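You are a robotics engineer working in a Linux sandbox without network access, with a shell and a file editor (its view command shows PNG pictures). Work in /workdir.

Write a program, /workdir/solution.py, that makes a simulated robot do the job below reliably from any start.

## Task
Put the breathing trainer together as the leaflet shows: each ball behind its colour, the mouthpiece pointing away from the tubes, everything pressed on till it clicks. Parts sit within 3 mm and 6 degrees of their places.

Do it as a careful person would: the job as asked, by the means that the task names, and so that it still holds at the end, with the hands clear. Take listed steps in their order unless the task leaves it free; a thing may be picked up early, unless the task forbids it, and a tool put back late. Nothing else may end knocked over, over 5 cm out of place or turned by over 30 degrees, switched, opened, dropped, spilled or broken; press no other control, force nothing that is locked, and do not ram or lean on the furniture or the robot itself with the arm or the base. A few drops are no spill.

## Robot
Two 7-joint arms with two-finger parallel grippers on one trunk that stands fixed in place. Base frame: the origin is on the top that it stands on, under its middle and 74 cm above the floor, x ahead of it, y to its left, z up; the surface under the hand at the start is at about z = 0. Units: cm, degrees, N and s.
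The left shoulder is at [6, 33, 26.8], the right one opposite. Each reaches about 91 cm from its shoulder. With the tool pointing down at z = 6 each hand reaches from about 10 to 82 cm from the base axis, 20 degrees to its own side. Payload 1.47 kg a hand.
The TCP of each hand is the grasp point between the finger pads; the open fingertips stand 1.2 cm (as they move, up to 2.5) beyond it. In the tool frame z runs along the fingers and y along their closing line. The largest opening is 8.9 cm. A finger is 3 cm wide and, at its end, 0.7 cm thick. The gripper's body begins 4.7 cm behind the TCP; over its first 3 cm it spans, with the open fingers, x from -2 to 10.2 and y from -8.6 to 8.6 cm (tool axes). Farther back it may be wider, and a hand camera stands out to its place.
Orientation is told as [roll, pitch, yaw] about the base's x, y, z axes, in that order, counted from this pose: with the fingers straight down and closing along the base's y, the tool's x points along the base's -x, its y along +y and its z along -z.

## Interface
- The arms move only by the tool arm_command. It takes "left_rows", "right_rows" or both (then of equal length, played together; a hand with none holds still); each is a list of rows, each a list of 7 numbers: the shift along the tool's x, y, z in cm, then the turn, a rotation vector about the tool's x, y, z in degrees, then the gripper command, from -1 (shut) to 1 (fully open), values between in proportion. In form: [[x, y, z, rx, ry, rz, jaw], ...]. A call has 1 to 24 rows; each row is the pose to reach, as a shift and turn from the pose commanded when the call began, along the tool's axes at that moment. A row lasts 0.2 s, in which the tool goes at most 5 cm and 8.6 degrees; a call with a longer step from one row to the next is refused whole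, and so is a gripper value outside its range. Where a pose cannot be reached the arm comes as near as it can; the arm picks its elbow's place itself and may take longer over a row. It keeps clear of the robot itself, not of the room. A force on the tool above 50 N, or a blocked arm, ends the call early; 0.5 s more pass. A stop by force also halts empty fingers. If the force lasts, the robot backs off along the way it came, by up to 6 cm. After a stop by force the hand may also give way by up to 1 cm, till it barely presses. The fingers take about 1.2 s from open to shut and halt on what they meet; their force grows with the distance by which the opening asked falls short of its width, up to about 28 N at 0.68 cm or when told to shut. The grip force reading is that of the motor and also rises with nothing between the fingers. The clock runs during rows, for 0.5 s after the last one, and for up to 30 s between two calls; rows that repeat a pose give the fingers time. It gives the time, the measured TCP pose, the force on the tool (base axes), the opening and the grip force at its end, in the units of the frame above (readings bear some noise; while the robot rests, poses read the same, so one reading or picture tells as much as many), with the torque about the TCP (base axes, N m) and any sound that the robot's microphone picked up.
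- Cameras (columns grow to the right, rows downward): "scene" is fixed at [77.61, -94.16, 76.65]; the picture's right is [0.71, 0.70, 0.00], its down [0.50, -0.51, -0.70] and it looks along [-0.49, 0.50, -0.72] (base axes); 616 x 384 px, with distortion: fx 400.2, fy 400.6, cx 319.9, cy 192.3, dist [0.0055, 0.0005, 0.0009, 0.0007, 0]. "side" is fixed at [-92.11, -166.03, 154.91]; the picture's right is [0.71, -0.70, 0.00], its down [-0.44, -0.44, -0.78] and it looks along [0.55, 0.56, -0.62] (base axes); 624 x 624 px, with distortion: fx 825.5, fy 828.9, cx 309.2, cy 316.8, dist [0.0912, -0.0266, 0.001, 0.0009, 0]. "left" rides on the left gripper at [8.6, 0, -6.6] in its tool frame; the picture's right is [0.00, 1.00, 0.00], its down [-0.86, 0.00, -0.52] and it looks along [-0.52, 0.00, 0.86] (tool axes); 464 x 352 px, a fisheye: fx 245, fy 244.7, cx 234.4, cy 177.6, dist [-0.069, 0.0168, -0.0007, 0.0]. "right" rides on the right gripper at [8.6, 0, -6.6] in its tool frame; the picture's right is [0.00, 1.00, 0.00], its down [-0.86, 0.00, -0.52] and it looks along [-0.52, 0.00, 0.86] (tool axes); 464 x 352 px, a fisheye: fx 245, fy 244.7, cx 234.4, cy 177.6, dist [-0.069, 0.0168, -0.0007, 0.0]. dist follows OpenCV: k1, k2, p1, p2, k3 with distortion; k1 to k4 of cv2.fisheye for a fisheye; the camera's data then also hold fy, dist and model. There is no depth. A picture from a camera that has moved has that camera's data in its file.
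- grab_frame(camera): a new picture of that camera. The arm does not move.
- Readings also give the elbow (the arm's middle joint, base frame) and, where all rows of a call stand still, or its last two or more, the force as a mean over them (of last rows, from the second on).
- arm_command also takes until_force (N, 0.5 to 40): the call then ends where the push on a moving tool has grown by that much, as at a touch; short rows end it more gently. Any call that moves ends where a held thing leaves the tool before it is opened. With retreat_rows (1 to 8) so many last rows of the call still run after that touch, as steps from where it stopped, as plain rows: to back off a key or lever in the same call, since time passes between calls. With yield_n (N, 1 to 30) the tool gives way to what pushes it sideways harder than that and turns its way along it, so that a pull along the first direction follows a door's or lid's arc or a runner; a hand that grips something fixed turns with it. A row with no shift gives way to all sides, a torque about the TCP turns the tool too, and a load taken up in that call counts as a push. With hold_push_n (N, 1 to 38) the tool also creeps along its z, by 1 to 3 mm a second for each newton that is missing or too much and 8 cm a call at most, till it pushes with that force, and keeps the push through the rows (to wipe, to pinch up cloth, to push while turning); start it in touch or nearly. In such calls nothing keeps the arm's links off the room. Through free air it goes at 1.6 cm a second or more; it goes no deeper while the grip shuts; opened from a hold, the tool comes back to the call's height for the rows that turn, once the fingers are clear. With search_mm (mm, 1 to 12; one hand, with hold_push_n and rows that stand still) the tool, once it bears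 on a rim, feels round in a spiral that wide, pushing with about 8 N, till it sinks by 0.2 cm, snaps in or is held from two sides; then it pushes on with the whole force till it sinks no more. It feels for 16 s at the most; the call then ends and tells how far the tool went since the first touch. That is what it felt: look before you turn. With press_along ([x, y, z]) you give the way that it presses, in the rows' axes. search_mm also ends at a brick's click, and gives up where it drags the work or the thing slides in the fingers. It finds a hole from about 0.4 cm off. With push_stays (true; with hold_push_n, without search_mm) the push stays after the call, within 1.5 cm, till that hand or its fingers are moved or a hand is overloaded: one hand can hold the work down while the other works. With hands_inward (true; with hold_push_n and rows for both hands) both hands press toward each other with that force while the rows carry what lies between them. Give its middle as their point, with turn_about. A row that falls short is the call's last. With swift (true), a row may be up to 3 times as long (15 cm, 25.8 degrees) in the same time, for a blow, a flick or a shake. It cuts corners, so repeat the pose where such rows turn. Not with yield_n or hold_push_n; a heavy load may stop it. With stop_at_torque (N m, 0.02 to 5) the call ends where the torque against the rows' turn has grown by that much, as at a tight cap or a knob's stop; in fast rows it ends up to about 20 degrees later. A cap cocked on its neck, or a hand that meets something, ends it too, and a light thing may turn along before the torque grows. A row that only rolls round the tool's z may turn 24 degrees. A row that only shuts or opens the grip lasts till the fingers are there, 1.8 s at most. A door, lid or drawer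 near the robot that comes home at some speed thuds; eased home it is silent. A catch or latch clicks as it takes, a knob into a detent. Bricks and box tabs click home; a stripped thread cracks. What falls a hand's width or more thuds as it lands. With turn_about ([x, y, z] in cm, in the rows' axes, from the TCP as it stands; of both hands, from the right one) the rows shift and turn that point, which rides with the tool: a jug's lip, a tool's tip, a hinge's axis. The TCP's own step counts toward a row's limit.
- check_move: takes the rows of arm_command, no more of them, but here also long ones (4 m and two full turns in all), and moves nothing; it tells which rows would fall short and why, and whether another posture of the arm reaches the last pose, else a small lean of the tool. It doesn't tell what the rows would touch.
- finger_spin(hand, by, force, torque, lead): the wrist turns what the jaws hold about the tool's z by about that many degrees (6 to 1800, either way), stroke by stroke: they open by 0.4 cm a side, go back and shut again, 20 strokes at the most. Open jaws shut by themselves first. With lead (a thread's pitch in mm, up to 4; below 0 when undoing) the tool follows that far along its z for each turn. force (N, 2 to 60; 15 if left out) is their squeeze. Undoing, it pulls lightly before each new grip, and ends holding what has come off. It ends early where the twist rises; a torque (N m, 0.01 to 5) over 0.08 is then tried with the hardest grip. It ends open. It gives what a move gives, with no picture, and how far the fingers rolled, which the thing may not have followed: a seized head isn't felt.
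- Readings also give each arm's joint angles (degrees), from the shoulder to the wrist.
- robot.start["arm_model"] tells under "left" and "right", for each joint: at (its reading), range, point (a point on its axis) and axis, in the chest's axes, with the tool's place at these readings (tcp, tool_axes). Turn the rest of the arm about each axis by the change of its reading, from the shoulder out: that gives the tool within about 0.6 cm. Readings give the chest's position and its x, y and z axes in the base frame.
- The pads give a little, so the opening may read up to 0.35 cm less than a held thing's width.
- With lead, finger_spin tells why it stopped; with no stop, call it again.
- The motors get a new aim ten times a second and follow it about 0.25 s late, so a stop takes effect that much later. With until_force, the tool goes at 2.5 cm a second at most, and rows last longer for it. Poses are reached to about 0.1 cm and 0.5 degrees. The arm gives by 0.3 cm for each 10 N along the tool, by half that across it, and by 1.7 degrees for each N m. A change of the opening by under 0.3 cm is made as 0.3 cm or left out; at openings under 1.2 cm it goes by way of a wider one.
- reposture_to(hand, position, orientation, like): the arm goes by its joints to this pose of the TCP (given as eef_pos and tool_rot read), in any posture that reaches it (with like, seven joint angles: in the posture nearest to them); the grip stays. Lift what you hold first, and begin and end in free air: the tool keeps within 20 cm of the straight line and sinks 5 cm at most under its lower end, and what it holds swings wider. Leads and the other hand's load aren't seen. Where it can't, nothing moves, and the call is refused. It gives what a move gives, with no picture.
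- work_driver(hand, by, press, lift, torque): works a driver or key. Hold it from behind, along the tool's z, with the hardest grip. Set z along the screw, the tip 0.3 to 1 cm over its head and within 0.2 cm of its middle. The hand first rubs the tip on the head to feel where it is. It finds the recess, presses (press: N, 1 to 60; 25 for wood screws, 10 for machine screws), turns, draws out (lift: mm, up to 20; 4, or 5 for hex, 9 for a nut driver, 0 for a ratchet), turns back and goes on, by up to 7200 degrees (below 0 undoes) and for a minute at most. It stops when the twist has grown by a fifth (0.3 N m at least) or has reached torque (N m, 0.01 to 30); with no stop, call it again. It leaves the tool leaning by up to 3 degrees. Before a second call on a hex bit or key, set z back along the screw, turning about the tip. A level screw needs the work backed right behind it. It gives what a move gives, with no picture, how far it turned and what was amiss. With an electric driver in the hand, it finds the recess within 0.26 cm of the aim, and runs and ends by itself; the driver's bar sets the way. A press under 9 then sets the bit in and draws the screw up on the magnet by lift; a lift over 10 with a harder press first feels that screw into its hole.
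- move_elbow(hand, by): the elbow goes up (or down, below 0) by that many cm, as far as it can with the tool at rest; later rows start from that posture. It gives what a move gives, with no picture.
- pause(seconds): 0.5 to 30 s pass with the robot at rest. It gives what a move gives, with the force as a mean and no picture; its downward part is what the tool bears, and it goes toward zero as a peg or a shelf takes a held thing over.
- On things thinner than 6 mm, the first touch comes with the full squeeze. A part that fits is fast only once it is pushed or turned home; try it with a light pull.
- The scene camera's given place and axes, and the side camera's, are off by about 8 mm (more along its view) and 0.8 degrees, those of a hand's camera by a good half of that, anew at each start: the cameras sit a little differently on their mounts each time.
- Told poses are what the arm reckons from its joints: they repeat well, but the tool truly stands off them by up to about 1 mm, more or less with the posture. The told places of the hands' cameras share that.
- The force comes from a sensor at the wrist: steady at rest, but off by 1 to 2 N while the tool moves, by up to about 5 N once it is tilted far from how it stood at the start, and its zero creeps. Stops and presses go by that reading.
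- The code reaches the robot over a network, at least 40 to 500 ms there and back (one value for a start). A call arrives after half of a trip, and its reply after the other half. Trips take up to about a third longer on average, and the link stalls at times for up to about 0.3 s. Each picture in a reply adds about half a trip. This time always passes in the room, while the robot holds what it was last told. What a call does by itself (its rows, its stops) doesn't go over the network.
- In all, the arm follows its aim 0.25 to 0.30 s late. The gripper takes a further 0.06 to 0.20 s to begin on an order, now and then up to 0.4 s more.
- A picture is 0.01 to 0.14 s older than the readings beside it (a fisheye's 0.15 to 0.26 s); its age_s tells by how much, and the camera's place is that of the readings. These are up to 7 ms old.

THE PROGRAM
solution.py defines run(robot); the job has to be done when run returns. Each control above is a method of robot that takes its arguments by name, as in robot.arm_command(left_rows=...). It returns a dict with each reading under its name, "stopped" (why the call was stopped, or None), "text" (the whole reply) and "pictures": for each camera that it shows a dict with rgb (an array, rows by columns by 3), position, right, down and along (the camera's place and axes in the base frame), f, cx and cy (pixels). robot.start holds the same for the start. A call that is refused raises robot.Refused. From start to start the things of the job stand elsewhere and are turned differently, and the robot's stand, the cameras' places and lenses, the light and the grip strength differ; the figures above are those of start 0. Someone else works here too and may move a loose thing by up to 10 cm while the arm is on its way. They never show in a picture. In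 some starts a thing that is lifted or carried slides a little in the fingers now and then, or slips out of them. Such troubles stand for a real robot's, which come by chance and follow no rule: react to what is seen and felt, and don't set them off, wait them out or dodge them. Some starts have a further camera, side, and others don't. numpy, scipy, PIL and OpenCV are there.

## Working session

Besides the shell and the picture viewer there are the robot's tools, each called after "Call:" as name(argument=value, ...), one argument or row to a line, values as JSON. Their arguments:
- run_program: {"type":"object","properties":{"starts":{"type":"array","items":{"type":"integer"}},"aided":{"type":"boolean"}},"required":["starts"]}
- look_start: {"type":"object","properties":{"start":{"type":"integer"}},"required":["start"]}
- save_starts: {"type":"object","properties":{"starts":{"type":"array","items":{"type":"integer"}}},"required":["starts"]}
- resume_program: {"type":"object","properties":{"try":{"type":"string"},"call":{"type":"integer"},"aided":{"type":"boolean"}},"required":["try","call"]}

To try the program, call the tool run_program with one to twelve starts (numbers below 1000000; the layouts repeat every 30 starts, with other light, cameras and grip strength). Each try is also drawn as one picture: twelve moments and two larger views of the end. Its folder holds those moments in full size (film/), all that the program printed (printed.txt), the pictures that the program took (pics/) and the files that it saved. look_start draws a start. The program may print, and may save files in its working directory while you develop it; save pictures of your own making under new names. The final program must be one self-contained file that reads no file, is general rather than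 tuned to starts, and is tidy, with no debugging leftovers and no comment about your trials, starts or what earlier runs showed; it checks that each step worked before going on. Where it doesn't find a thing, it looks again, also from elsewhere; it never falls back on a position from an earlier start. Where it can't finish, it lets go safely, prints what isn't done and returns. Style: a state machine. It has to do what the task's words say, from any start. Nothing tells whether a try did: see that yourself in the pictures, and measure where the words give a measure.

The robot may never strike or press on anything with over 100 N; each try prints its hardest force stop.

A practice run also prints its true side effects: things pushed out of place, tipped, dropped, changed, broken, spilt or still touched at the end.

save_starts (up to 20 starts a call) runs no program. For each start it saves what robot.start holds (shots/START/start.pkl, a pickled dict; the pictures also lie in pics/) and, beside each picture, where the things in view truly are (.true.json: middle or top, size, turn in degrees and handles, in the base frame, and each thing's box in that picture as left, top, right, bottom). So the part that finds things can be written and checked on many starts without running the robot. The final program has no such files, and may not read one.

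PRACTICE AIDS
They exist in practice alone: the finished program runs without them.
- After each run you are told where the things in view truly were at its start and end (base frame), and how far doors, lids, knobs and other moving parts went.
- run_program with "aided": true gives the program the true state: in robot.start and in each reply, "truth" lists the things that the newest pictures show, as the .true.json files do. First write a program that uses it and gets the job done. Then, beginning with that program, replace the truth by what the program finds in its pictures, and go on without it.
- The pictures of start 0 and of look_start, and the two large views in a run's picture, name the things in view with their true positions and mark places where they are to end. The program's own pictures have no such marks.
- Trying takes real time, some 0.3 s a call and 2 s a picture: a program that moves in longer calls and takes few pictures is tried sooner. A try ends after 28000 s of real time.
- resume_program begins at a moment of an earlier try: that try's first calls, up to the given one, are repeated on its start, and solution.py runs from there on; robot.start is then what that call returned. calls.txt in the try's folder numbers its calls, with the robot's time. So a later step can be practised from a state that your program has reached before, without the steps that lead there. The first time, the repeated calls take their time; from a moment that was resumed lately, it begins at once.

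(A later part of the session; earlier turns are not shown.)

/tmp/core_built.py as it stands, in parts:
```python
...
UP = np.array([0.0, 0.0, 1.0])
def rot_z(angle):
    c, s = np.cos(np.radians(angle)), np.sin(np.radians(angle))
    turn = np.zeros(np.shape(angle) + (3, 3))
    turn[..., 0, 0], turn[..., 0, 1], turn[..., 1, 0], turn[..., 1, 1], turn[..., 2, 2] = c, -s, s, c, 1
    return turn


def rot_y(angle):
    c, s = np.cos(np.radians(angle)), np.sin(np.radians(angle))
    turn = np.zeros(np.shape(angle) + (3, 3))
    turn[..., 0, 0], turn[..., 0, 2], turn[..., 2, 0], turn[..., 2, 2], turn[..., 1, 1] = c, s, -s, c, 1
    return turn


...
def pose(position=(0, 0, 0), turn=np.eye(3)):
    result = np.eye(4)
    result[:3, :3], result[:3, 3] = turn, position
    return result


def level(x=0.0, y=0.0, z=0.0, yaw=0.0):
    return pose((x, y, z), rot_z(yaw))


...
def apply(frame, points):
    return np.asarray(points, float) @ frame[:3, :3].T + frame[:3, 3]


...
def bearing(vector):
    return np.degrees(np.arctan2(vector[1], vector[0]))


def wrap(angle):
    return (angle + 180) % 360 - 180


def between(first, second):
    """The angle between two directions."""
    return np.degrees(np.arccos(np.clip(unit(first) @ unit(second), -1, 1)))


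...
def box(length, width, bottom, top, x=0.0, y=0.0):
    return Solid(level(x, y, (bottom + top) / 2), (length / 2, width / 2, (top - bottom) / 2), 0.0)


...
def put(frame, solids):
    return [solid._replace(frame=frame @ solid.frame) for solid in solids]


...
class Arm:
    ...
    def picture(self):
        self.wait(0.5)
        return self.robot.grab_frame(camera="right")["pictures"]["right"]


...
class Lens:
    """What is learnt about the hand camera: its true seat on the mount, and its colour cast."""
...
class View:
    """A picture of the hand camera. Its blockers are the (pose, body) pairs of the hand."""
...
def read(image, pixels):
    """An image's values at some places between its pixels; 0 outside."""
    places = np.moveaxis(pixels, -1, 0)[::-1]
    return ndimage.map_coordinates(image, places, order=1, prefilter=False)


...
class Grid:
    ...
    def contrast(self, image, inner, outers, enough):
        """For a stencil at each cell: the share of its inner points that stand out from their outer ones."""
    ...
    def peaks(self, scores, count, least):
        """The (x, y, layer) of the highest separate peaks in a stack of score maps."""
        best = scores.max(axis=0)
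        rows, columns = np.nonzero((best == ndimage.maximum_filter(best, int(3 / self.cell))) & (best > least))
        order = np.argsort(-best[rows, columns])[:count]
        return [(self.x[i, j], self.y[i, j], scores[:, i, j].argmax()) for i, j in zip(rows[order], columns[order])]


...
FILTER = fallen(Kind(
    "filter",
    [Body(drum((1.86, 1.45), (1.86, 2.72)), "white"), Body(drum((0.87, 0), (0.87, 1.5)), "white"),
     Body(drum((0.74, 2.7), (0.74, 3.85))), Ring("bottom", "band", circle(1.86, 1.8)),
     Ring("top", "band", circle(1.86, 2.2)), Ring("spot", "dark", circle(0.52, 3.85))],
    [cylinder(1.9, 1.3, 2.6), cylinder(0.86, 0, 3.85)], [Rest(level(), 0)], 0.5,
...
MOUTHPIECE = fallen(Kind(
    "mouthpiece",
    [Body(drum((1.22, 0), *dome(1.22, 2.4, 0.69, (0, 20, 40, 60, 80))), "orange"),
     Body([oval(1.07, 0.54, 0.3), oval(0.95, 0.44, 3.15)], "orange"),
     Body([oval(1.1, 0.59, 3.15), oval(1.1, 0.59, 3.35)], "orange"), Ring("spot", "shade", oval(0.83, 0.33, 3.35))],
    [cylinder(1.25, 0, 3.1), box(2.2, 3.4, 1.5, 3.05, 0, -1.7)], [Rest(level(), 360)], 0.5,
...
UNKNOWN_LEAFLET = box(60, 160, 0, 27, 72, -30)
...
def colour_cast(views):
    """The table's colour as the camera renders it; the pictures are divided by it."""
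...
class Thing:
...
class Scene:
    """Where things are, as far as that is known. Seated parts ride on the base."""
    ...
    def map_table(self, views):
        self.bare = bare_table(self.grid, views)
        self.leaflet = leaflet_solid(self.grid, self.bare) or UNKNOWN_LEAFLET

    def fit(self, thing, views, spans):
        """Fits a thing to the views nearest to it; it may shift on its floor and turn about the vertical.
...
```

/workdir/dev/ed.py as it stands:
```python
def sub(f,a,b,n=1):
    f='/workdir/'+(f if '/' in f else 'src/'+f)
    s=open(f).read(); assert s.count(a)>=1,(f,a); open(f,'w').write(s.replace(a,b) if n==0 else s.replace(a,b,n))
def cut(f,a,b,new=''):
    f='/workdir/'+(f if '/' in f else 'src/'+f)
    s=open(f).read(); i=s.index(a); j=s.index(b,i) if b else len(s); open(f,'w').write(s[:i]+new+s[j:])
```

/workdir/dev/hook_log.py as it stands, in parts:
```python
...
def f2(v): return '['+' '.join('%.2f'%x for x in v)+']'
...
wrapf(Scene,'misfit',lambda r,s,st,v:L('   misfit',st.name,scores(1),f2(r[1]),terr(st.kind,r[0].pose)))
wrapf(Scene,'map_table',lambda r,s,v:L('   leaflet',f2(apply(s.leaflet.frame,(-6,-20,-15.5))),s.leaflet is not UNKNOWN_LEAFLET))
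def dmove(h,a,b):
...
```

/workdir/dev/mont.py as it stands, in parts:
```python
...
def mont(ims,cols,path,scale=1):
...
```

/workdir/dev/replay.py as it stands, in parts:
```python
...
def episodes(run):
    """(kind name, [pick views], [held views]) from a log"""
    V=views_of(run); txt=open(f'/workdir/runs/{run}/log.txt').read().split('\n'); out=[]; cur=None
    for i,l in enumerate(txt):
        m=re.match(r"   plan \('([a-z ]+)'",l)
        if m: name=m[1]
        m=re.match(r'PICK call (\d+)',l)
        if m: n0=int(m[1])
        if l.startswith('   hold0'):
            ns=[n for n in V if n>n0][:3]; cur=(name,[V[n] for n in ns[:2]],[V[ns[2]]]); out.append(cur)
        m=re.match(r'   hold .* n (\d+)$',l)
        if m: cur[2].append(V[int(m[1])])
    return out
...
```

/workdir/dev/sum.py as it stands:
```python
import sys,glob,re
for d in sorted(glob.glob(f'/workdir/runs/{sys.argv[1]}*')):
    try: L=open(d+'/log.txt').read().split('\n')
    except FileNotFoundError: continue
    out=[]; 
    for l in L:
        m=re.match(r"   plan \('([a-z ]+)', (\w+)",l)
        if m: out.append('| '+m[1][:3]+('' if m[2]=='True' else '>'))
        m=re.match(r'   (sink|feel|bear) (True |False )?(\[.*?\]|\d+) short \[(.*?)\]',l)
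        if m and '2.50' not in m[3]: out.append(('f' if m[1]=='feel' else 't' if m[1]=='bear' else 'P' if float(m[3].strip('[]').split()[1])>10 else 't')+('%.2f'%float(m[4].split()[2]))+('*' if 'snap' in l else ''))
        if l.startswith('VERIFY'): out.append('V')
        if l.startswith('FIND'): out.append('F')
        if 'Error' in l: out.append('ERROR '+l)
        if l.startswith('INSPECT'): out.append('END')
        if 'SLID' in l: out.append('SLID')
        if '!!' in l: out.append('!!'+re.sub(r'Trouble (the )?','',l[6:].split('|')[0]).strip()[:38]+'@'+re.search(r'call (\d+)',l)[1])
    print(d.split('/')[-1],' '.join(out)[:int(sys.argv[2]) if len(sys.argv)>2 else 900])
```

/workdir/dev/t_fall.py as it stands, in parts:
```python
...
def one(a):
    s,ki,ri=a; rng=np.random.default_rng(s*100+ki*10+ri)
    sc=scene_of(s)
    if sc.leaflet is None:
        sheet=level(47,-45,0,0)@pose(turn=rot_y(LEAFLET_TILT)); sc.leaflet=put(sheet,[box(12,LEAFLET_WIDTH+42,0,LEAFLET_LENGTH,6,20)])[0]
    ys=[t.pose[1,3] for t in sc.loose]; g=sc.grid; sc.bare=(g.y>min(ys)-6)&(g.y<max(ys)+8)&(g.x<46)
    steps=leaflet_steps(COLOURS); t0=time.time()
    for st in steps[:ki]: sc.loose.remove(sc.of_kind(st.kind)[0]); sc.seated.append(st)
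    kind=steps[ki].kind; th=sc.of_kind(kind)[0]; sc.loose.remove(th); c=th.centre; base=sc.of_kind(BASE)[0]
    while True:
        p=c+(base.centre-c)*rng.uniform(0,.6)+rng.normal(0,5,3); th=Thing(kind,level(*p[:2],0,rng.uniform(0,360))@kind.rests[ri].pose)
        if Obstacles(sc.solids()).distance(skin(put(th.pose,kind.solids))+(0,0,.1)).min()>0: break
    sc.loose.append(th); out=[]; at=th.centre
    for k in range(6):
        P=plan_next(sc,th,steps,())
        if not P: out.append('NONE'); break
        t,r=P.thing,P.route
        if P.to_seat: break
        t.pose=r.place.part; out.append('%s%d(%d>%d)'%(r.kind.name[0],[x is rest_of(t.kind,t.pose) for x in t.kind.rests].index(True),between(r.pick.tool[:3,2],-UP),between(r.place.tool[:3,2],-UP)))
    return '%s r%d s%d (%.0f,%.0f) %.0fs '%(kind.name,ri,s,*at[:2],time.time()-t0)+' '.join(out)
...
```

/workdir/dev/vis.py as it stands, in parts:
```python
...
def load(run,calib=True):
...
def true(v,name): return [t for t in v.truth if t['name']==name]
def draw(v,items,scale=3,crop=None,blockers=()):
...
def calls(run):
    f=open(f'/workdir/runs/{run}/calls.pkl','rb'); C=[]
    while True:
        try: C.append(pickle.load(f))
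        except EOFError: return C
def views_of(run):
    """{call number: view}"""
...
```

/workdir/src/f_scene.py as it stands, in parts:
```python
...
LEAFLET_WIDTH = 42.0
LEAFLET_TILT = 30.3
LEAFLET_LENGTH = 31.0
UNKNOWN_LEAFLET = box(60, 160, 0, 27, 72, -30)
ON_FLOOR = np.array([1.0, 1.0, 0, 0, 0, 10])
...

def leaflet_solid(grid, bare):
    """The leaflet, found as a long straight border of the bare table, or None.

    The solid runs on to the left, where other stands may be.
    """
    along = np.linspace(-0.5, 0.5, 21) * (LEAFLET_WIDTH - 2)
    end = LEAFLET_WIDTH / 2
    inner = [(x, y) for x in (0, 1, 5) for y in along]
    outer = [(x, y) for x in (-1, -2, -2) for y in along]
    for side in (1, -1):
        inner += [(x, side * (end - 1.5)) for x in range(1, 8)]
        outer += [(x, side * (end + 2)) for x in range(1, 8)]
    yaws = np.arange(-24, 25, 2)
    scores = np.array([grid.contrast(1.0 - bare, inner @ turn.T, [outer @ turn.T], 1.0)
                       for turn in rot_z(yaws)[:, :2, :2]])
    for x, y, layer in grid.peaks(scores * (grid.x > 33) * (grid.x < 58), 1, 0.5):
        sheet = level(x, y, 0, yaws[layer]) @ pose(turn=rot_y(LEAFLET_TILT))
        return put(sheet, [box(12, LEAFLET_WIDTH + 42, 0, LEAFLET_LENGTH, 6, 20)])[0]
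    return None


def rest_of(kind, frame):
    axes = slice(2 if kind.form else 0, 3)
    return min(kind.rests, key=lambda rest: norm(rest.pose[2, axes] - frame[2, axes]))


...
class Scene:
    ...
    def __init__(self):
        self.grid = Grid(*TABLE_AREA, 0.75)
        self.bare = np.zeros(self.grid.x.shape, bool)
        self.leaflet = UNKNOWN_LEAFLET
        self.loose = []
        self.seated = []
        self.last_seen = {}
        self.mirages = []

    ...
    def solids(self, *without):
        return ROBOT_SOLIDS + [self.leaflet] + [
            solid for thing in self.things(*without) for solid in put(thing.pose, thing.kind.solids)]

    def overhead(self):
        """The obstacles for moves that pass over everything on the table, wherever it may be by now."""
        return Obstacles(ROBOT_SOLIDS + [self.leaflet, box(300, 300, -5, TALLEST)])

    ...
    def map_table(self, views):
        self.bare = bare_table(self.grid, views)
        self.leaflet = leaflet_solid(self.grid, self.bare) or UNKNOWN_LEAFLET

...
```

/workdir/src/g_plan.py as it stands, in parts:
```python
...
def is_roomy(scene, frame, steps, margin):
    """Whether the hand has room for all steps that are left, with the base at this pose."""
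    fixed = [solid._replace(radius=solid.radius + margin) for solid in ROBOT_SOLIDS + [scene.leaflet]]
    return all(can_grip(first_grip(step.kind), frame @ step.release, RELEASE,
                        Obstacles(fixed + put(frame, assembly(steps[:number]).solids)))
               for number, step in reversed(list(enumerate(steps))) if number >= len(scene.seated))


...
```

Call:
run_program(
  starts=[111,112,113,114],
  aided=true,
)

```text
start 111: the program ran to its end; ended at 1041 s after 705 calls; force stops 0; side effects: none; picture: runs/026_start111/film.png
truly, at the start (base frame, cm): trainer base middle [30.8, -38.5, 6.9], turned 95.0 degrees; red ball middle [13.6, -22.0, 1.7], turned 163.0 degrees; yellow ball middle [17.1, -10.5, 1.7], turned 163.0 degrees; green ball middle [15.3, -16.3, 1.7], turned 163.0 degrees; clear tube middle [24.7, -12.9, 6.4], turned 163.0 degrees; clear tube middle [23.0, -18.6, 6.4], turned 163.0 degrees; clear tube middle [21.3, -24.4, 6.4], turned 163.0 degrees; trainer cover middle [38.8, -58.4, 0.9], turned -20.0 degrees; air filter middle [14.3, -69.3, 1.9], turned 41.0 degrees; mouthpiece middle [21.1, -63.4, 1.2], turned 174.0 degrees; blue lead middle [38.5, -0.3, 0.2]; blue plug middle [23.7, -2.6, 0.6], turned -90.0 degrees; red lead middle [38.4, 8.7, 0.2]; blue plug middle [23.7, 2.0, 0.6], turned -90.0 degrees; red plug middle [23.7, 6.4, 0.6], turned -90.0 degrees; peg drainer middle [19.2, -17.5, 1.0], turned -107.0 degrees
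truly, at the end (base frame, cm): trainer base middle [30.7, -38.6, 6.9], turned 96.0 degrees; red ball middle [28.7, -43.7, 2.7], turned 8.0 degrees; yellow ball middle [28.4, -39.9, 2.7], turned -124.0 degrees; green ball middle [27.9, -36.2, 2.7], turned 3.0 degrees; clear tube middle [28.0, -36.2, 7.4], turned 32.0 degrees; clear tube middle [28.8, -43.7, 7.4], turned 171.0 degrees; clear tube middle [28.4, -40.0, 7.4], turned 57.0 degrees; trainer cover middle [28.3, -38.9, 13.4], turned 96.0 degrees; air filter middle [33.2, -33.6, 3.5], turned 123.0 degrees; mouthpiece middle [34.2, -33.4, 6.0], turned 96.0 degrees; filter holder middle [27.0, -54.2, 0.5], turned -90.0 degrees; peg drainer middle [19.0, -17.7, 1.0], turned -106.0 degrees; leaflet middle [59.4, -49.7, 13.3], turned -87.0 degrees; blue plug middle [23.7, -2.6, 0.6], turned -90.0 degrees; blue lead middle [38.5, -0.3, 0.2]; blue plug middle [23.7, 2.0, 0.6], turned -90.0 degrees
pick: the part slipped out of the fingers
pick: the part slipped out of the fingers
pick: the part slipped out of the fingers
pick: the part slipped out of the fingers
pick: the part slipped out of the fingers
pick: the part slipped out of the fingers
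pick: the part slipped out of the fingers
pick: the part slipped out of the fingers
pick: the part slipped out of the fingers
The breathing trainer is put together.

start 112: the program ran to its end; ended at 1891 s after 1076 calls; force stops 0; side effects: breath red on the floor; picture: runs/026_start112/film.png
truly, at the start (base frame, cm): trainer base middle [31.6, -23.4, 6.9], turned -99.0 degrees; red ball middle [10.2, -8.6, 1.7], turned 169.0 degrees; yellow ball middle [8.3, 3.9, 1.7], turned -67.0 degrees; green ball middle [10.9, -1.2, 1.7], turned -174.0 degrees; clear tube middle [18.2, 5.7, 6.4], turned -174.0 degrees; clear tube middle [18.8, -0.3, 6.4], turned -174.0 degrees; clear tube middle [19.5, -6.3, 6.4], turned -174.0 degrees; trainer cover middle [35.2, -43.0, 0.9], turned 102.0 degrees; air filter middle [18.5, -15.5, 1.9], turned 174.0 degrees; mouthpiece middle [19.0, -49.6, 1.2], turned -156.0 degrees; leaflet middle [52.1, -32.4, 13.3], turned -90.0 degrees; blue lead middle [33.5, 14.7, 0.2]; red lead middle [33.4, 23.7, 0.2]; filter holder middle [22.0, -39.0, 0.5], turned -90.0 degrees; blue plug middle [18.7, 12.4, 0.6], turned -90.0 degrees; blue plug middle [18.7, 17.0, 0.6], turned -90.0 degrees
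truly, at the end (base frame, cm): trainer base middle [30.1, -24.1, 6.9], turned 180.0 degrees; red ball middle [-28.8, -47.6, -72.9], turned 104.0 degrees; yellow ball middle [5.9, -2.1, 1.1], turned 150.0 degrees; green ball middle [27.4, -26.5, 2.7], turned -100.0 degrees; clear tube middle [27.4, -26.5, 7.4], turned -55.0 degrees; clear tube middle [35.0, -26.5, 7.4], turned -151.0 degrees; clear tube middle [31.2, -26.5, 7.4], turned 176.0 degrees; trainer cover middle [30.1, -26.5, 13.4], turned 180.0 degrees; air filter middle [25.3, -21.1, 3.5], turned 127.0 degrees; mouthpiece middle [25.3, -20.1, 6.0], turned -177.0 degrees; filter holder middle [22.0, -39.0, 0.5], turned -90.0 degrees; leaflet middle [52.1, -32.4, 13.3], turned -90.0 degrees; peg drainer middle [14.5, -0.5, 1.0], turned -85.0 degrees; blue plug middle [18.7, 12.4, 0.6], turned -90.0 degrees; blue lead middle [33.5, 14.7, 0.2]; blue plug middle [18.7, 17.0, 0.6], turned -90.0 degrees
pick: the part slipped out of the fingers
pick: the part slipped out of the fingers
pick: the part slipped out of the fingers
pick: the part slipped out of the fingers
find: the red ball is nowhere to be seen
Not done: red ball, yellow ball, green ball, cover, filter, mouthpiece
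pick: the part slipped out of the fingers
choose: the yellow ball is not where it was
verify: the yellow ball is not where it was
choose: the yellow ball is not where it was
choose: the yellow ball is not where it was
verify: the yellow ball is not where it was
find: the yellow ball is nowhere to be seen
Not done: yellow ball, green ball, cover, filter, mouthpiece
pick: the part slipped out of the fingers
pick: the hand met something on its way down
pick: the hand met something on its way down
pick: the hand met something on its way down
pick: the part slipped out of the fingers
pick: the part slipped out of the fingers
pick: the part slipped out of the fingers
The breathing trainer is put together.

start 113: the program ran to its end; ended at 1296 s after 834 calls; force stops 0; side effects: breath yellow on the floor; breath leaflet on the floor; picture: runs/026_start113/film.png
truly, at the start (base frame, cm): trainer base middle [38.6, -41.1, 6.9], turned 100.0 degrees; red ball middle [18.7, -39.7, 1.7], turned -171.0 degrees; yellow ball middle [16.8, -27.8, 1.7], turned -171.0 degrees; green ball middle [17.7, -33.7, 1.7], turned -171.0 degrees; clear tube middle [24.7, -26.5, 6.4], turned -171.0 degrees; clear tube middle [25.6, -32.5, 6.4], turned -171.0 degrees; clear tube middle [26.6, -38.4, 6.4], turned -171.0 degrees; trainer cover middle [15.4, -76.7, 0.9], turned -174.0 degrees; air filter middle [15.9, -51.6, 1.9], turned -81.0 degrees; mouthpiece middle [34.6, -55.3, 1.2], turned 11.0 degrees; red lead middle [38.4, 3.7, 0.2]; blue lead middle [38.5, -5.3, 0.2]; lead chart middle [59.1, 21.0, 8.9], turned -90.0 degrees; red plug middle [23.7, 1.4, 0.6], turned -90.0 degrees; blue plug middle [23.7, -3.0, 0.6], turned -90.0 degrees; filter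 holder middle [27.0, -59.0, 0.5], turned -90.0 degrees
truly, at the end (base frame, cm): trainer base middle [38.6, -41.1, 6.9], turned 100.0 degrees; red ball middle [37.1, -46.3, 2.7], turned -110.0 degrees; yellow ball middle [-23.7, -2.5, -72.9], turned 43.0 degrees; green ball middle [13.2, -31.6, 1.1], turned -32.0 degrees; clear tube middle [35.8, -38.8, 7.4], turned -89.0 degrees; clear tube middle [37.1, -46.3, 7.4], turned 174.0 degrees; clear tube middle [36.5, -42.6, 7.4], turned 95.0 degrees; trainer cover middle [36.3, -41.5, 13.4], turned 100.0 degrees; air filter middle [23.7, -43.6, 1.8], turned 164.0 degrees; mouthpiece middle [34.6, -55.3, 1.2], turned 11.0 degrees; peg drainer middle [21.5, -33.2, 1.0], turned -81.0 degrees; filter holder middle [27.0, -59.0, 0.5], turned -90.0 degrees; blue lead middle [38.5, -5.3, 0.2]; blue plug middle [23.7, -7.6, 0.6], turned -90.0 degrees; blue plug middle [23.7, -3.0, 0.6], turned -90.0 degrees
pick: the part slipped out of the fingers
pick: the part slipped out of the fingers
pick: the part slipped out of the fingers
pick: the part slipped out of the fingers
pick: the part slipped out of the fingers
pick: there is no clear way for the arm
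pick: there is no clear way for the arm
pick: there is no clear way for the arm
pick: there is no clear way for the arm
pick: there is no clear way for the arm
pick: there is no clear way for the arm
pick: there is no clear way for the arm
pick: there is no clear way for the arm
pick: there is no clear way for the arm
pick: there is no clear way for the arm
pick: there is no clear way for the arm
pick: there is no clear way for the arm
pick: there is no clear way for the arm
pick: there is no clear way for the arm
Not done: yellow ball, green ball, cover, filter, mouthpiece
pick: the part slipped out of the fingers
verify: the green ball is not where it was
verify: the green ball is not where it was
find: the green ball is nowhere to be seen
Not done: green ball, cover, filter, mouthpiece
pick: the part slipped out of the fingers
pick: the part slipped out of the fingers
verify: the filter is not where it was
verify: the filter is not where it was
find: the filter is nowhere to be seen
Not done: filter, mouthpiece
The breathing trainer is put together.

start 114: the program ran to its end; ended at 1012 s after 653 calls; force stops 0; side effects: none; picture: runs/026_start114/film.png
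truly, at the start (base frame, cm): trainer base middle [23.6, -27.5, 6.9], turned 3.0 degrees; red ball middle [18.9, -4.0, 1.7], turned 160.0 degrees; yellow ball middle [14.6, -0.6, 1.7], turned -171.0 degrees; green ball middle [15.5, -6.5, 1.7], turned -171.0 degrees; clear tube middle [22.5, 0.7, 6.4], turned -171.0 degrees; clear tube middle [23.5, -5.2, 6.4], turned -171.0 degrees; clear tube middle [24.4, -11.2, 6.4], turned -171.0 degrees; trainer cover middle [53.1, -53.5, 0.9], turned -178.0 degrees; air filter middle [37.4, -36.0, 1.9], turned 81.0 degrees; mouthpiece middle [20.2, -53.8, 1.2], turned -143.0 degrees; leaflet middle [56.0, -23.2, 13.3], turned -93.0 degrees; blue lead middle [38.5, 9.7, 0.2]; filter holder middle [27.0, -44.0, 0.5], turned -90.0 degrees; red lead middle [38.4, 18.7, 0.2]; blue plug middle [23.7, 7.4, 0.6], turned -90.0 degrees; blue plug middle [23.7, 12.0, 0.6], turned -90.0 degrees
truly, at the end (base frame, cm): trainer base middle [26.5, -34.7, 6.9], turned -2.0 degrees; red ball middle [21.7, -32.1, 2.7], turned 120.0 degrees; yellow ball middle [25.6, -32.3, 2.7], turned 65.0 degrees; green ball middle [29.3, -32.3, 2.7], turned -169.0 degrees; clear tube middle [25.5, -32.3, 7.4], turned -93.0 degrees; clear tube middle [29.3, -32.4, 7.4], turned -158.0 degrees; clear tube middle [21.7, -32.1, 7.4], turned 138.0 degrees; trainer cover middle [26.6, -32.3, 13.4], turned -2.0 degrees; air filter middle [31.2, -37.9, 3.5], turned 179.0 degrees; mouthpiece middle [31.1, -38.9, 6.0], turned -2.0 degrees; filter holder middle [27.0, -44.0, 0.5], turned -90.0 degrees; leaflet middle [56.0, -23.2, 13.3], turned -93.0 degrees; peg drainer middle [19.5, -5.9, 1.0], turned -81.0 degrees
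pick: the part slipped out of the fingers
check: the base is not where it was
pick: the part slipped out of the fingers
pick: the part slipped out of the fingers
pick: the part slipped out of the fingers
pick: the part slipped out of the fingers
pick: the part slipped out of the fingers
pick: the part slipped out of the fingers
pick: the part slipped out of the fingers
pick: the part slipped out of the fingers
The breathing trainer is put together.
```

```bash
cd /workdir && sed -i "s/        if 'SLID' in l/        if l.startswith('   DROP') or l.startswith('   LOST'): out.append(l.split()[0])\n        if 'SLID' in l/; s/if '!!' in l:/if '!!' in l and 'slipped' not in l:/" dev/sum.py && python3 dev/sum.py 026 2200; cd dev; cat > t.py <<'E'
from replay import *
C=calls('026_start113'); last=None
for n,c in enumerate(C[1:],1):
    if not isinstance(c[2],str):
        for t in c[2].get('truth') or []:
            if t['name']=='leaflet':
                k=(np.round(t['centre']).tolist(),t['tilt'])
                if k!=last: print(n,k)
                last=k; seen=n
print('last seen',seen)
for n,c in enumerate(C[1:],1):
    if not isinstance(c[2],str) and ('thud' in c[2].get('text','') or (c[2].get('stopped') and 'touch' not in c[2]['stopped'] and 'push' not in c[2]['stopped'])): print(n,c[0],c[2]['right_eef_pos'],re.findall('heard:.*',c[2]['text']),(c[2]['stopped'] or '')[:60])
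E
python3 t.py; head -5 ../runs/026_start113/log.txt
```

```text
026_start111 F | tub DROP | tub t0.12 P0.07* | tub DROP F | tub t0.14 P0.03* | tub DROP F | tub t0.12 P0.01* | red DROP F | red | yel DROP F | yel | gre DROP F | gre | cov DROP F | cov t0.14 P0.03* F | fil DROP F | fil t0.14 P0.01* V | mou> DROP F V | mou> | mou t0.55 P0.03* END
026_start112 F | tub DROP | tub t0.12 P-0.02* | tub DROP F | tub t0.12 P-0.01* | tub DROP F | tub t0.12 P-0.04* | red DROP F !!red ball is nowhere to be seen@339 LOST V | bas> | yel DROP F V !!yellow ball is not where it was@427 F V !!yellow ball is not where it was@459 F V !!yellow ball is not where it was@491 F V !!yellow ball is not where it was@523 F V !!yellow ball is not where it was@555 F !!yellow ball is nowhere to be seen@672 LOST | gre DROP F | gre !!hand met something on its way down@710 | gre !!hand met something on its way down@719 | gre !!hand met something on its way down@728 | gre | cov DROP F | cov t0.15 P0.04* | fil DROP F V | bas> | fil> | fil t0.16 P0.04* V | mou> DROP F V | mou> | mou t0.53 SLID P-0.04* END
026_start113 F | tub DROP | tub t0.10 P-0.04* | tub DROP F | tub t0.12 P0.00* | tub DROP F | tub t0.47 t0.01 P-0.10* | red DROP F | red | yel DROP F | yel !!NoWay there is no clear way for the ar@302 | yel !!NoWay there is no clear way for the ar@310 | yel !!NoWay there is no clear way for the ar@318 | yel !!NoWay there is no clear way for the ar@326 | yel !!NoWay there is no clear way for the ar@334 | yel !!NoWay there is no clear way for the ar@342 | yel !!NoWay there is no clear way for the ar@350 | yel !!NoWay there is no clear way for the ar@358 | yel !!NoWay there is no clear way for the ar@366 | yel !!NoWay there is no clear way for the ar@374 | yel !!NoWay there is no clear way for the ar@382 | yel !!NoWay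 there is no clear way for the ar@390 | yel !!NoWay there is no clear way for the ar@398 | yel !!NoWay there is no clear way for the ar@406 LOST | gre DROP F V !!green ball is not where it was@436 F V !!green ball is not where it was@444 F !!green ball is nowhere to be seen@577 LOST | cov DROP F | cov SLID t0.15 P0.04* | fil DROP F V !!filter is not where it was@701 F V !!filter is not where it was@716 F !!filter is nowhere to be seen@827 LOST END
026_start114 F | tub DROP !!base is not where it was@59 F | tub t0.11 P-0.00* | tub DROP | tub t0.11 P0.06* F | tub DROP F | tub t0.07 P-0.01* | red DROP F | red | yel DROP F | yel | gre DROP F | gre | cov DROP F | cov SLID t0.16 P0.10* | fil DROP F V | fil> | fil t0.15 P0.03* V | mou> DROP F V | mou> | mou t0.78 SLID t0.63 P0.13* END
9 ([59.0, -48.0, 13.0], 0)
564 ([71.0, -39.0, 13.0], 0)
564 ([88.0, 2.0, 13.0], 0)
565 ([71.0, -39.0, 13.0], 0)
565 ([88.0, 2.0, 13.0], 0)
566 ([71.0, -39.0, 13.0], 0)
566 ([88.0, 2.0, 13.0], 0)
571 ([71.0, -39.0, 13.0], 0)
572 ([88.0, 2.0, 13.0], 0)
572 ([71.0, -39.0, 13.0], 0)
573 ([88.0, 2.0, 13.0], 0)
573 ([71.0, -39.0, 13.0], 0)
574 ([88.0, 2.0, 13.0], 0)
574 ([71.0, -39.0, 13.0], 0)
808 ([88.0, 2.0, 13.0], 0)
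last seen 823
85 arm_command [37.32, -46.47, 12.52] [] stopped in row 18 (right hand): the force on the tool change
87 arm_command [37.32, -46.53, 12.38] ['heard: snap'] stopped in row 12 (right hand): the force on the tool change
103 arm_command [24.77, -26.63, 25.41] ['heard: thud'] 
141 arm_command [36.36, -42.64, 12.66] [] stopped in row 17 (right hand): the force on the tool change
143 arm_command [36.44, -42.66, 12.51] ['heard: snap'] stopped in row 10 (right hand): the force on the tool change
159 arm_command [24.76, -26.47, 20.85] ['heard: thud'] 
196 arm_command [35.71, -38.81, 12.93] [] stopped in row 14 (right hand): the force on the tool change
202 arm_command [35.7, -38.61, 12.48] [] stopped in row 17 (right hand): the force on the tool change
204 arm_command [35.74, -38.68, 12.35] ['heard: snap'] stopped in row 11 (right hand): the force on the tool change
279 arm_command [16.96, -27.57, 18.2] ['heard: thud'] 
421 arm_command [17.9, -33.95, 14.32] ['heard: thud'] 
422 arm_command [17.9, -33.95, 14.31] ['heard: thud, thud'] 
575 reposture_to [66.44, -71.56, 20.39] ['heard: thud'] 
630 arm_command [36.2, -41.46, 16.13] [] stopped in row 17 (right hand): the force on the tool change
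633 arm_command [36.26, -41.5, 15.99] ['heard: snap'] stopped in row 11 (right hand): the force on the tool change
650 arm_command [15.97, -52.19, 16.98] ['heard: thud'] 
PREPARE call 0 t 0.0 cpu 0
SURVEY call 5 t 10.8 cpu 0
   leaflet [50.25 26.25 0.00] True
   spot base 6 views [0.90 0.66 0.24 0.21 0.13]  ['err [-0.24 0.23 -0.05] dyaw -0.3']
CHOOSE call 23 t None cpu 2
```

```bash
cd /workdir/dev && cat > t_leaf.py <<'E'
from replay import *
import glob,sys,os
def survey(run):
    f='/tmp/sv_'+run+'.pkl'
    if not os.path.exists(f):
        C=calls(run); P=[(c[2]['pictures']['right'],c[2].get('truth')) for c in C[1:40] if c[0]=='grab_frame'][:6]; pickle.dump((C[0],P),open(f,'wb'))
    st,P=pickle.load(open(f,'rb')); lens=Lens(st); V=[View(p,lens,8.9) for p,t in P]; lens.cast=colour_cast(V)
    T=[t for p,tt in P for t in (tt or []) if t['name']=='leaflet']
    return V,(T[0] if T else None)
if __name__=='__main__':
  for d in sorted(glob.glob('/workdir/runs/*/calls.pkl')):
    run=d.split('/')[-2]
    if run<'018': continue
    try: V,t=survey(run)
    except Exception as e: continue
    if len(V)<6 or not t: continue
    sc=Scene(); sc.map_table(V); F=sc.leaflet.frame; p=apply(F,(-6,-20,-15.5)); tp=apply(level(*t['centre'][:2],0,t['yaw']+90),(-10.3,0,0))
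    print(run,np.round(p[:2]-tp[:2],1),'%.0f'%wrap(bearing(F[:3,1])-90-t['yaw']-90),'' if sc.leaflet is not UNKNOWN_LEAFLET else 'UNKNOWN',end=' | ')
E
python3 t_leaf.py; cat > t.py <<'E'
from t_leaf import *
V,t=survey('026_start113'); sc=Scene(); sc.map_table(V)
ims=[(v.picture['rgb']/v.lens.cast).clip(0,255).astype(np.uint8) for v in V]
ims.append(cv2.resize((sc.bare[::-1,::-1]*255).astype(np.uint8),None,fx=2.6,fy=2.6,interpolation=0))
mont(ims,4,'/tmp/a.png')
E
python3 t.py
```

```text
018_start31 [-0.9 -0.5] 1  | 018_start32 [ 0.1 -0.1] -1  | 018_start37 [ 0.5 -0.4] 0  | 018_start49 [ 0.2 -0.5] 0  | 018_start56 [-1.3  0. ] 1  | 018_start57 [-0.8  0. ] 1  | 024_start66 [-0.5  0.5] 0  | 024_start67 [0.5 0.4] 0  | 024_start68 [ 5.3 77.9] 2  | 024_start69 [-0.1  0.4] 1  | 024_start70 [0.3 0.4] 0  | 024_start86 [-0.6  2.2] 1  | 024_start87 [-0.  -0.7] 1  | 024_start92 [-0.6 -0.8] 1  | 025_start101 [-0.1 -0.6] 2  | 025_start102 [-0.1  0. ] -2  | 025_start103 [-0.1 -0.5] 0  | 025_start104 [ 0.8 -0.4] 0  | 025_start105 [-0.  -0.1] -1  | 025_start106 [0.1 0.2] 2  | 025_start107 [-1.5 -0.3] -1  | 025_start108 [ 0.  -0.1] 2  | 025_start109 [0.2 0.2] -2  | 025_start110 [-0.1  0.2] 1  | 026_start111 [-0.4 -0. ] 1  | 026_start112 [ 0.2 -0.6] 2  | 026_start113 [ 1.7 74.3] -1  | 026_start114 [ 0.  -0.6] 1  | 
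```

View /tmp/a.png

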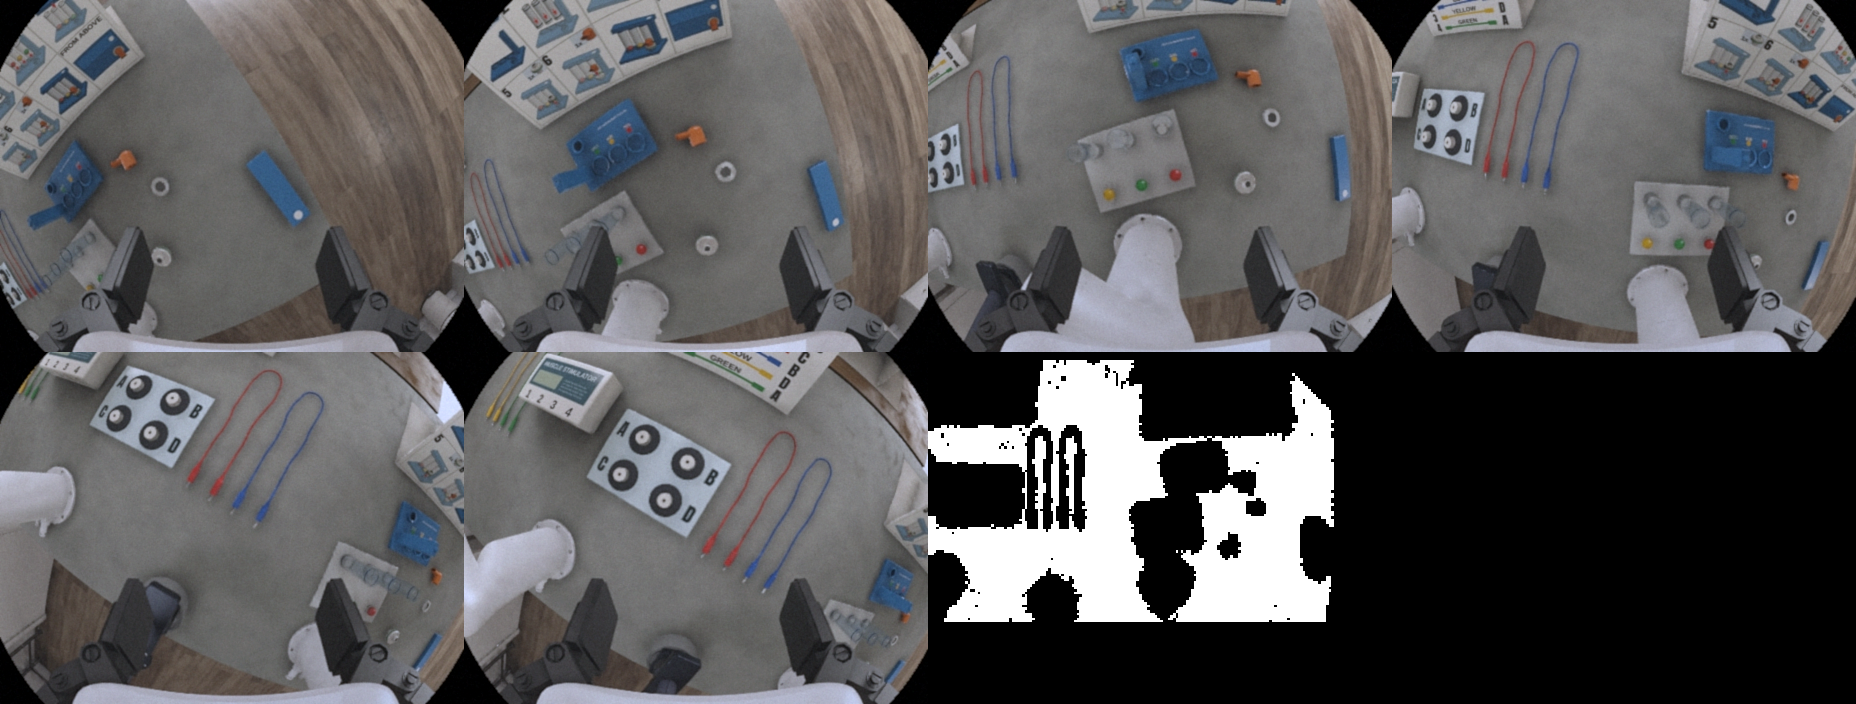

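```bash
cd /workdir/dev && cat > t.py <<'E'
from ed import *
cut('f_scene.py','def leaflet_solid(','def rest_of','''def stands(grid, bare):
    """The leaflet and other sheets that stand at the back, found as long straight borders of the bare table."""
    along = np.linspace(-0.5, 0.5, 21) * (LEAFLET_WIDTH - 2)
    end = LEAFLET_WIDTH / 2
    inner = [(x, y) for x in (0, 1, 5) for y in along]
    outer = [(x, y) for x in (-1, -2, -2) for y in along]
    for side in (1, -1):
        inner += [(x, side * (end - 1.5)) for x in range(1, 8)]
        outer += [(x, side * (end + 2)) for x in range(1, 8)]
    yaws = np.arange(-24, 25, 2)
    scores = np.array([grid.contrast(1.0 - bare, inner @ turn.T, [outer @ turn.T], 1.0)
                       for turn in rot_z(yaws)[:, :2, :2]])
    feet = []
    for x, y, layer in grid.peaks(scores * (grid.x > 33) * (grid.x < 58), 20, 0.4):
        if all(abs(y - foot[1, 3]) > LEAFLET_WIDTH for foot in feet):
            feet.append(level(x, y, 0, yaws[layer])); DBG.append((x,y,round(float(scores[layer][(grid.x==x)&(grid.y==y)][0]),2)))
    sheet = [box(12, LEAFLET_WIDTH + 2, 0, LEAFLET_LENGTH, 6)]
    return [solid for foot in feet for solid in put(foot @ pose(turn=rot_y(LEAFLET_TILT)), sheet)]
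DBG=[]

''')
sub('f_scene.py','self.leaflet = UNKNOWN_LEAFLET','self.stands = UNKNOWN_STANDS')
sub('f_scene.py','UNKNOWN_LEAFLET = box(60, 160, 0, 27, 72, -30)','UNKNOWN_STANDS = [box(60, 160, 0, 27, 72, -30)]')
sub('f_scene.py','[self.leaflet] + [','self.stands + [')
sub('f_scene.py','[self.leaflet, box(300','self.stands + [box(300')
sub('f_scene.py','self.leaflet = leaflet_solid(self.grid, self.bare) or UNKNOWN_LEAFLET','self.stands = stands(self.grid, self.bare) or UNKNOWN_STANDS')
sub('g_plan.py','[scene.leaflet]','scene.stands')
sub('dev/hook_log.py',"f2(apply(s.leaflet.frame,(-6,-20,-15.5))),s.leaflet is not UNKNOWN_LEAFLET)","[f2(apply(o.frame,(-6,0,-15.5))) for o in s.stands],[t['centre'] for t in REC.truth if t['name']=='leaflet'])")
cut('dev/t_leaf.py','    sc=Scene(); sc.map',None,'''    DBG.clear(); sc=Scene(); sc.map_table(V); tp=apply(level(*t['centre'][:2],0,t['yaw']+90),(-10.3,0,0))
    print(run,np.round(tp[:2]),[(round(x),round(y),s) for x,y,s in DBG])
''')
for f in ('dev/truthscene.py','dev/t_plan.py','dev/t_fall.py'):
    s=open('/workdir/'+f).read().replace('sc.leaflet=put(sheet,[box(12,LEAFLET_WIDTH+42,0,LEAFLET_LENGTH,6,20)])[0]','sc.stands=put(sheet,[box(12,LEAFLET_WIDTH+2,0,LEAFLET_LENGTH,6)])').replace('sc.leaflet','sc.stands'); open('/workdir/'+f,'w').write(s)
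E
python3 t.py; python3 t_leaf.py
```

```text
018_start31 [ 49. -48.] [(48, -48, 0.9), (51, 19, 0.73)]
018_start32 [ 40. -15.] [(40, -15, 0.96), (50, 35, 0.44)]
018_start37 [ 49. -19.] [(50, -20, 0.96)]
018_start49 [ 49. -39.] [(49, -40, 0.91), (50, 31, 0.74)]
018_start56 [ 46. -41.] [(44, -40, 0.9), (50, 20, 0.76)]
018_start57 [ 44. -56.] [(43, -56, 0.87), (46, 16, 0.7)]
024_start66 [ 41. -37.] [(40, -37, 0.94), (50, 22, 0.79)]
024_start67 [ 49. -19.] [(50, -19, 0.92), (56, 28, 0.45)]
024_start68 [ 45. -52.] [(50, 26, 0.73), (44, -52, 0.61)]
024_start69 [ 43. -24.] [(43, -24, 0.97), (46, 35, 0.84)]
024_start70 [ 49. -33.] [(50, -32, 0.84), (50, 32, 0.77)]
024_start86 [ 46. -41.] [(45, -39, 0.86), (50, 7, 0.57)]
024_start87 [ 44. -56.] [(44, -56, 0.83), (46, 16, 0.73)]
024_start92 [ 40. -15.] [(39, -16, 0.94), (50, 35, 0.49)]
025_start101 [ 48. -47.] [(48, -47, 0.91), (51, 20, 0.7)]
025_start102 [ 41. -61.] [(40, -61, 0.81), (45, 16, 0.71)]
025_start103 [ 47. -47.] [(47, -47, 0.97), (51, 21, 0.77)]
025_start104 [ 49. -47.] [(50, -47, 0.96), (52, 20, 0.74)]
025_start105 [ 44. -17.] [(44, -17, 0.91)]
025_start106 [ 45. -37.] [(45, -37, 0.9), (51, 21, 0.77)]
025_start107 [ 42. -52.] [(40, -52, 0.91), (46, 14, 0.69)]
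025_start108 [ 44. -13.] [(44, -14, 0.91)]
025_start109 [ 49. -39.] [(49, -39, 0.86), (50, 31, 0.7)]
025_start110 [ 45. -44.] [(45, -45, 0.97), (50, 22, 0.71)]
026_start111 [ 49. -50.] [(49, -50, 0.92), (50, 32, 0.77)]
026_start112 [ 42. -32.] [(42, -33, 0.87), (46, 35, 0.56)]
026_start113 [ 49. -48.] [(50, 26, 0.84), (48, -48, 0.82)]
026_start114 [ 46. -23.] [(46, -22, 0.96), (51, 35, 0.57)]
```

```bash
cd /workdir/dev && cat > t.py <<'E'
from ed import *
sub('f_scene.py','; DBG.append((x,y,round(float(scores[layer][(grid.x==x)&(grid.y==y)][0]),2)))','')
sub('f_scene.py','DBG=[]\n','\n')
sub('f_scene.py','''    return [solid for foot in feet for solid in put(foot @ pose(turn=rot_y(LEAFLET_TILT)), sheet)]
''','''    found = [solid for foot in feet for solid in put(foot @ pose(turn=rot_y(LEAFLET_TILT)), sheet)]
    return found if any(foot[1, 3] < 5 for foot in feet) else UNKNOWN_STANDS
''')
sub('f_scene.py','stands(self.grid, self.bare) or UNKNOWN_STANDS','stands(self.grid, self.bare)')
E
python3 t.py; cd ..; f(){ awk -v a=$2 -v b=$3 '/ call [0-9]+ t /{n=$3} n>=a&&n<b' runs/$1/log.txt | grep -v "^CHOOSE\|^RECOVER\|1 views.*\[\]$" | cut -c1-190; }; f 026_start113 420 440 | grep -v "cover\|filter\|mouthp"; echo; f 026_start113 648 710; echo; f 026_start112 690 735 | grep -v "cover\|filter\|mouthp"; echo;  f 026_start112 400 430 | grep -v "cover\|filter\|mouthp"
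```

```text
CHECK call 423 t 611.9 cpu 56
   track base True 0.98/204 0.94/205 err [-0.01 -0.06 -0.05] dyaw -0.1
   ballcolour -0.113 others [0.29 -0.11 -0.04] err [22.57 -7.22 1.60]
   track base True 0.98/173 0.98/173 err [-0.01 -0.12 -0.05] dyaw -0.0
   ballcolour -0.120 others [0.28 -0.12 -0.05] err [22.56 -7.28 1.60]
FIND call 429 t None cpu 57
   spot green ball 2 views [1.00 1.00 1.00 1.00 1.00]  ['err [0.08 -0.04 -0.05]']
   plan None
VERIFY call 436 t None cpu 87
   spot green ball 0 views []  []
   !! Trouble the green ball is not where it was | call 436 tool [18.73 -32.61 22.30] gap 0.0 None None
FIND call 436 t None cpu 87
   spot green ball 2 views [1.00 1.00 1.00 1.00 1.00]  ['err [0.05 -0.03 -0.05]']

CHECK call 652 t 1013.3 cpu 130
   track base True 1.00/161 1.00/161 err [0.10 -0.01 -0.05] dyaw -0.0
   misfit filter 0.08/74 [-0.03 0.07 0.13 -0.11 -0.12 0.00] err [17.06 7.69 1.80] tilt 0.2/55
   track base True 0.99/164 0.99/164 err [0.07 -0.05 -0.05] dyaw -0.2
   misfit filter 0.12/76 [0.36 -0.08 0.11 0.51 -0.15 -0.00] err [17.15 8.06 1.78] tilt 0.5/55
FIND call 658 t None cpu 130
   spot filter 2 views [0.67 0.47 0.31 0.28 0.27]  []
   spot filter 2 views [0.41 0.35 0.34 0.34 0.33]  []
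   spot filter 6 views [0.95 0.95 0.93 0.92 0.48]  []
   spot filter 1 views [0.95 0.83 0.79 0.26 0.24]  ['err [0.01 -0.01 0.07] tilt 52.0/55']
VERIFY call 692 t None cpu 138
   spot filter 3 views [0.30 0.29 0.26 0.19 0.19]  []
   !! Trouble the filter is not where it was | call 701 tool [24.58 -40.99 23.05] gap 0.0 None None
FIND call 701 t None cpu 140
   spot filter 2 views [0.74 0.73 0.27 0.25 0.22]  ['err [-0.22 0.17 0.11] tilt 129.0/55']
VERIFY call 707 t None cpu 141
   spot filter 3 views [0.28 0.28 0.26 0.20 0.19]  []
   !! Trouble the filter is not where it was | call 716 tool [24.58 -40.93 22.88] gap 0.0 None None

CHECK call 690 t 1282.9 cpu 243
   track base True 0.97/193 0.98/193 err [-0.14 0.07 -0.05] dyaw -1.3
   ballcolour -0.117 others [-0.12 -0.05 -0.09] err [9.19 -23.60 1.00]
   track base True 0.98/169 0.99/168 err [-0.14 0.14 -0.05] dyaw -1.4
   ballcolour -0.117 others [-0.12 -0.07 -0.10] err [9.19 -23.53 1.00]
FIND call 696 t None cpu 243
   spot green ball 2 views [1.00 1.00 1.00 1.00 0.85]  ['err [-0.08 -0.27 0.00]']
   plan ('green ball', True, 'lean 0>0 cost 1.7', '[17.12 3.03 1.70]', '[26.39 -20.23 14.20]')
PICK call 702 t None cpu 245
   track green ball True 1.00/24 err [-0.12 -0.12 0.00]
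   track green ball True 1.00/44 1.00/68 1.00/68 err [-0.03 -0.14 0.00]
   !! Trouble the hand met something on its way down | call 710 tool [17.15 3.19 4.39] gap 3.67 stopped in row 2 (right hand): the force on the tool changed by as much as was asked; the comm
   plan ('green ball', True, 'lean 0>0 cost 1.7', '[17.17 3.16 1.70]', '[26.39 -20.23 14.20]')
PICK call 711 t 1318.5 cpu 246
   track green ball True 1.00/24 err [-0.03 -0.23 0.00]
   track green ball True 1.00/45 1.00/68 0.97/69 err [0.06 -0.26 0.00]
   !! Trouble the hand met something on its way down | call 719 tool [17.21 3.13 4.40] gap 3.67 stopped in row 2 (right hand): the force on the tool changed by as much as was asked; the comm
   plan ('green ball', True, 'lean 0>0 cost 1.7', '[17.26 3.14 1.70]', '[26.39 -20.23 14.20]')
PICK call 720 t 1335.5 cpu 247
   track green ball True 1.00/24 err [-0.10 -0.23 0.00]
   track green ball True 1.00/45 0.91/68 0.86/69 err [0.02 -0.27 0.00]
   !! Trouble the hand met something on its way down | call 728 tool [17.25 3.06 4.39] gap 3.72 stopped in row 2 (right hand): the force on the tool changed by as much as was asked; the comm
   plan ('green ball', True, 'lean 0>0 cost 1.7', '[17.32 3.13 1.70]', '[26.39 -20.23 14.20]')
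PICK call 729 t 1352.0 cpu 248
   track green ball True 1.00/24 err [-0.03 -0.21 0.00]
   track green ball True 1.00/45 0.77/69 0.83/69 err [0.11 -0.27 0.00]
   closed 2.07 27.6 [0.3, 0.4, -0.2]
   hold0 0.58/36 0.54 bias [0.00 0.00 0.00 0.00 0.00 0.00] err [-0.27 0.26 -0.01]

   plan None
VERIFY call 417 t None cpu 87
   spot yellow ball 3 views [0.63 0.60 0.60 0.60 0.00]  ['err [-0.12 -0.24 -0.05]']
   plan None
   !! Trouble the yellow ball is not where it was | call 427 tool [4.70 -4.83 22.11] gap 0.0 None None
FIND call 427 t None cpu 106
   spot yellow ball 2 views [0.83 0.67 0.54 0.54 0.38]  []
   spot yellow ball 2 views [1.00 1.00 0.61 0.60 0.60]  []
   spot yellow ball 2 views [1.00 1.00 1.00 1.00 1.00]  ['err [-0.12 -0.19 -0.05]']
```

```bash
cd /workdir/dev && cat > t.py <<'E'
from replay import *
import time
ims=[]
for run,name,kind in (('026_start113','air filter',FILTER),('026_start114','air filter',FILTER),('026_start112','air filter',FILTER),('026_start111','mouthpiece',MOUTHPIECE),('026_start112','mouthpiece',MOUTHPIECE),('026_start114','mouthpiece',MOUTHPIECE)):
    V=views_of(run); txt=open(f'/workdir/runs/{run}/log.txt').read()
    i=txt.index('DROP '+kind.name); n0=int(re.search(r'VERIFY call (\d+)',txt[i:])[1]); views=[V[n] for n in sorted(V) if n>n0][:3]
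    t=true(views[0],name)[0]; t0=time.time(); sc=Scene()
    fits=[(sc.fit(Thing(kind,level(t['centre'][0]+.5,t['centre'][1]-.5,0,yaw)@rest.pose),views,(12,8,4,2)),k,yaw) for k,rest in enumerate(kind.rests) for yaw in range(0,rest.period or 1,30)]
    fits.sort(key=lambda f:-f[0].score)
    print(run,t['centre'],t['tilt'],'%.1fs'%(time.time()-t0),[(round(float(f.score),2),k,y,round(between(f.pose[:3,2],UP))) for f,k,y in fits[:7]])
    ims+=[draw(v,[(kind.shape,fits[0][0].pose)],scale=4,crop=300) for v in views]
mont(ims,6,'/tmp/a.png')
E
python3 t.py
```

```text
026_start113 [23.7, -43.6, 1.8] 55 3.3s [(0.88, 1, 150, 54), (0.88, 1, 120, 54), (0.87, 1, 180, 54), (0.69, 2, 300, 126), (0.68, 2, 330, 125), (0.66, 2, 0, 126), (0.64, 4, 150, 64)]
026_start114 [40.1, -35.5, 1.8] 55 3.3s [(0.91, 1, 0, 54), (0.89, 1, 60, 54), (0.89, 1, 90, 54), (0.88, 1, 30, 55), (0.86, 4, 30, 59), (0.82, 4, 60, 59), (0.77, 4, 90, 61)]
026_start112 [14.9, -22.9, 1.8] 55 3.6s [(0.78, 1, 0, 55), (0.78, 1, 60, 55), (0.77, 1, 90, 55), (0.75, 1, 30, 55), (0.72, 4, 30, 60), (0.7, 2, 180, 129), (0.7, 2, 150, 129)]
026_start111 [6.7, -70.2, 1.2] 94 4.3s [(0.81, 2, 270, 91), (0.8, 2, 300, 91), (0.78, 2, 330, 91), (0.5, 4, 300, 143), (0.48, 4, 270, 143), (0.46, 4, 330, 145), (0.36, 3, 300, 95)]
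026_start112 [19.1, -53.8, 1.3] 41 4.7s [(0.92, 1, 150, 42), (0.92, 1, 180, 42), (0.92, 1, 210, 42), (0.89, 1, 240, 43), (0.48, 4, 150, 148), (0.47, 4, 180, 151), (0.47, 6, 150, 174)]
026_start114 [38.4, -52.9, 1.2] 94 4.6s [(0.84, 2, 330, 93), (0.46, 4, 330, 150), (0.44, 4, 0, 152), (0.37, 6, 0, 172), (0.35, 6, 30, 177), (0.33, 5, 180, 149), (0.31, 1, 330, 40)]
```

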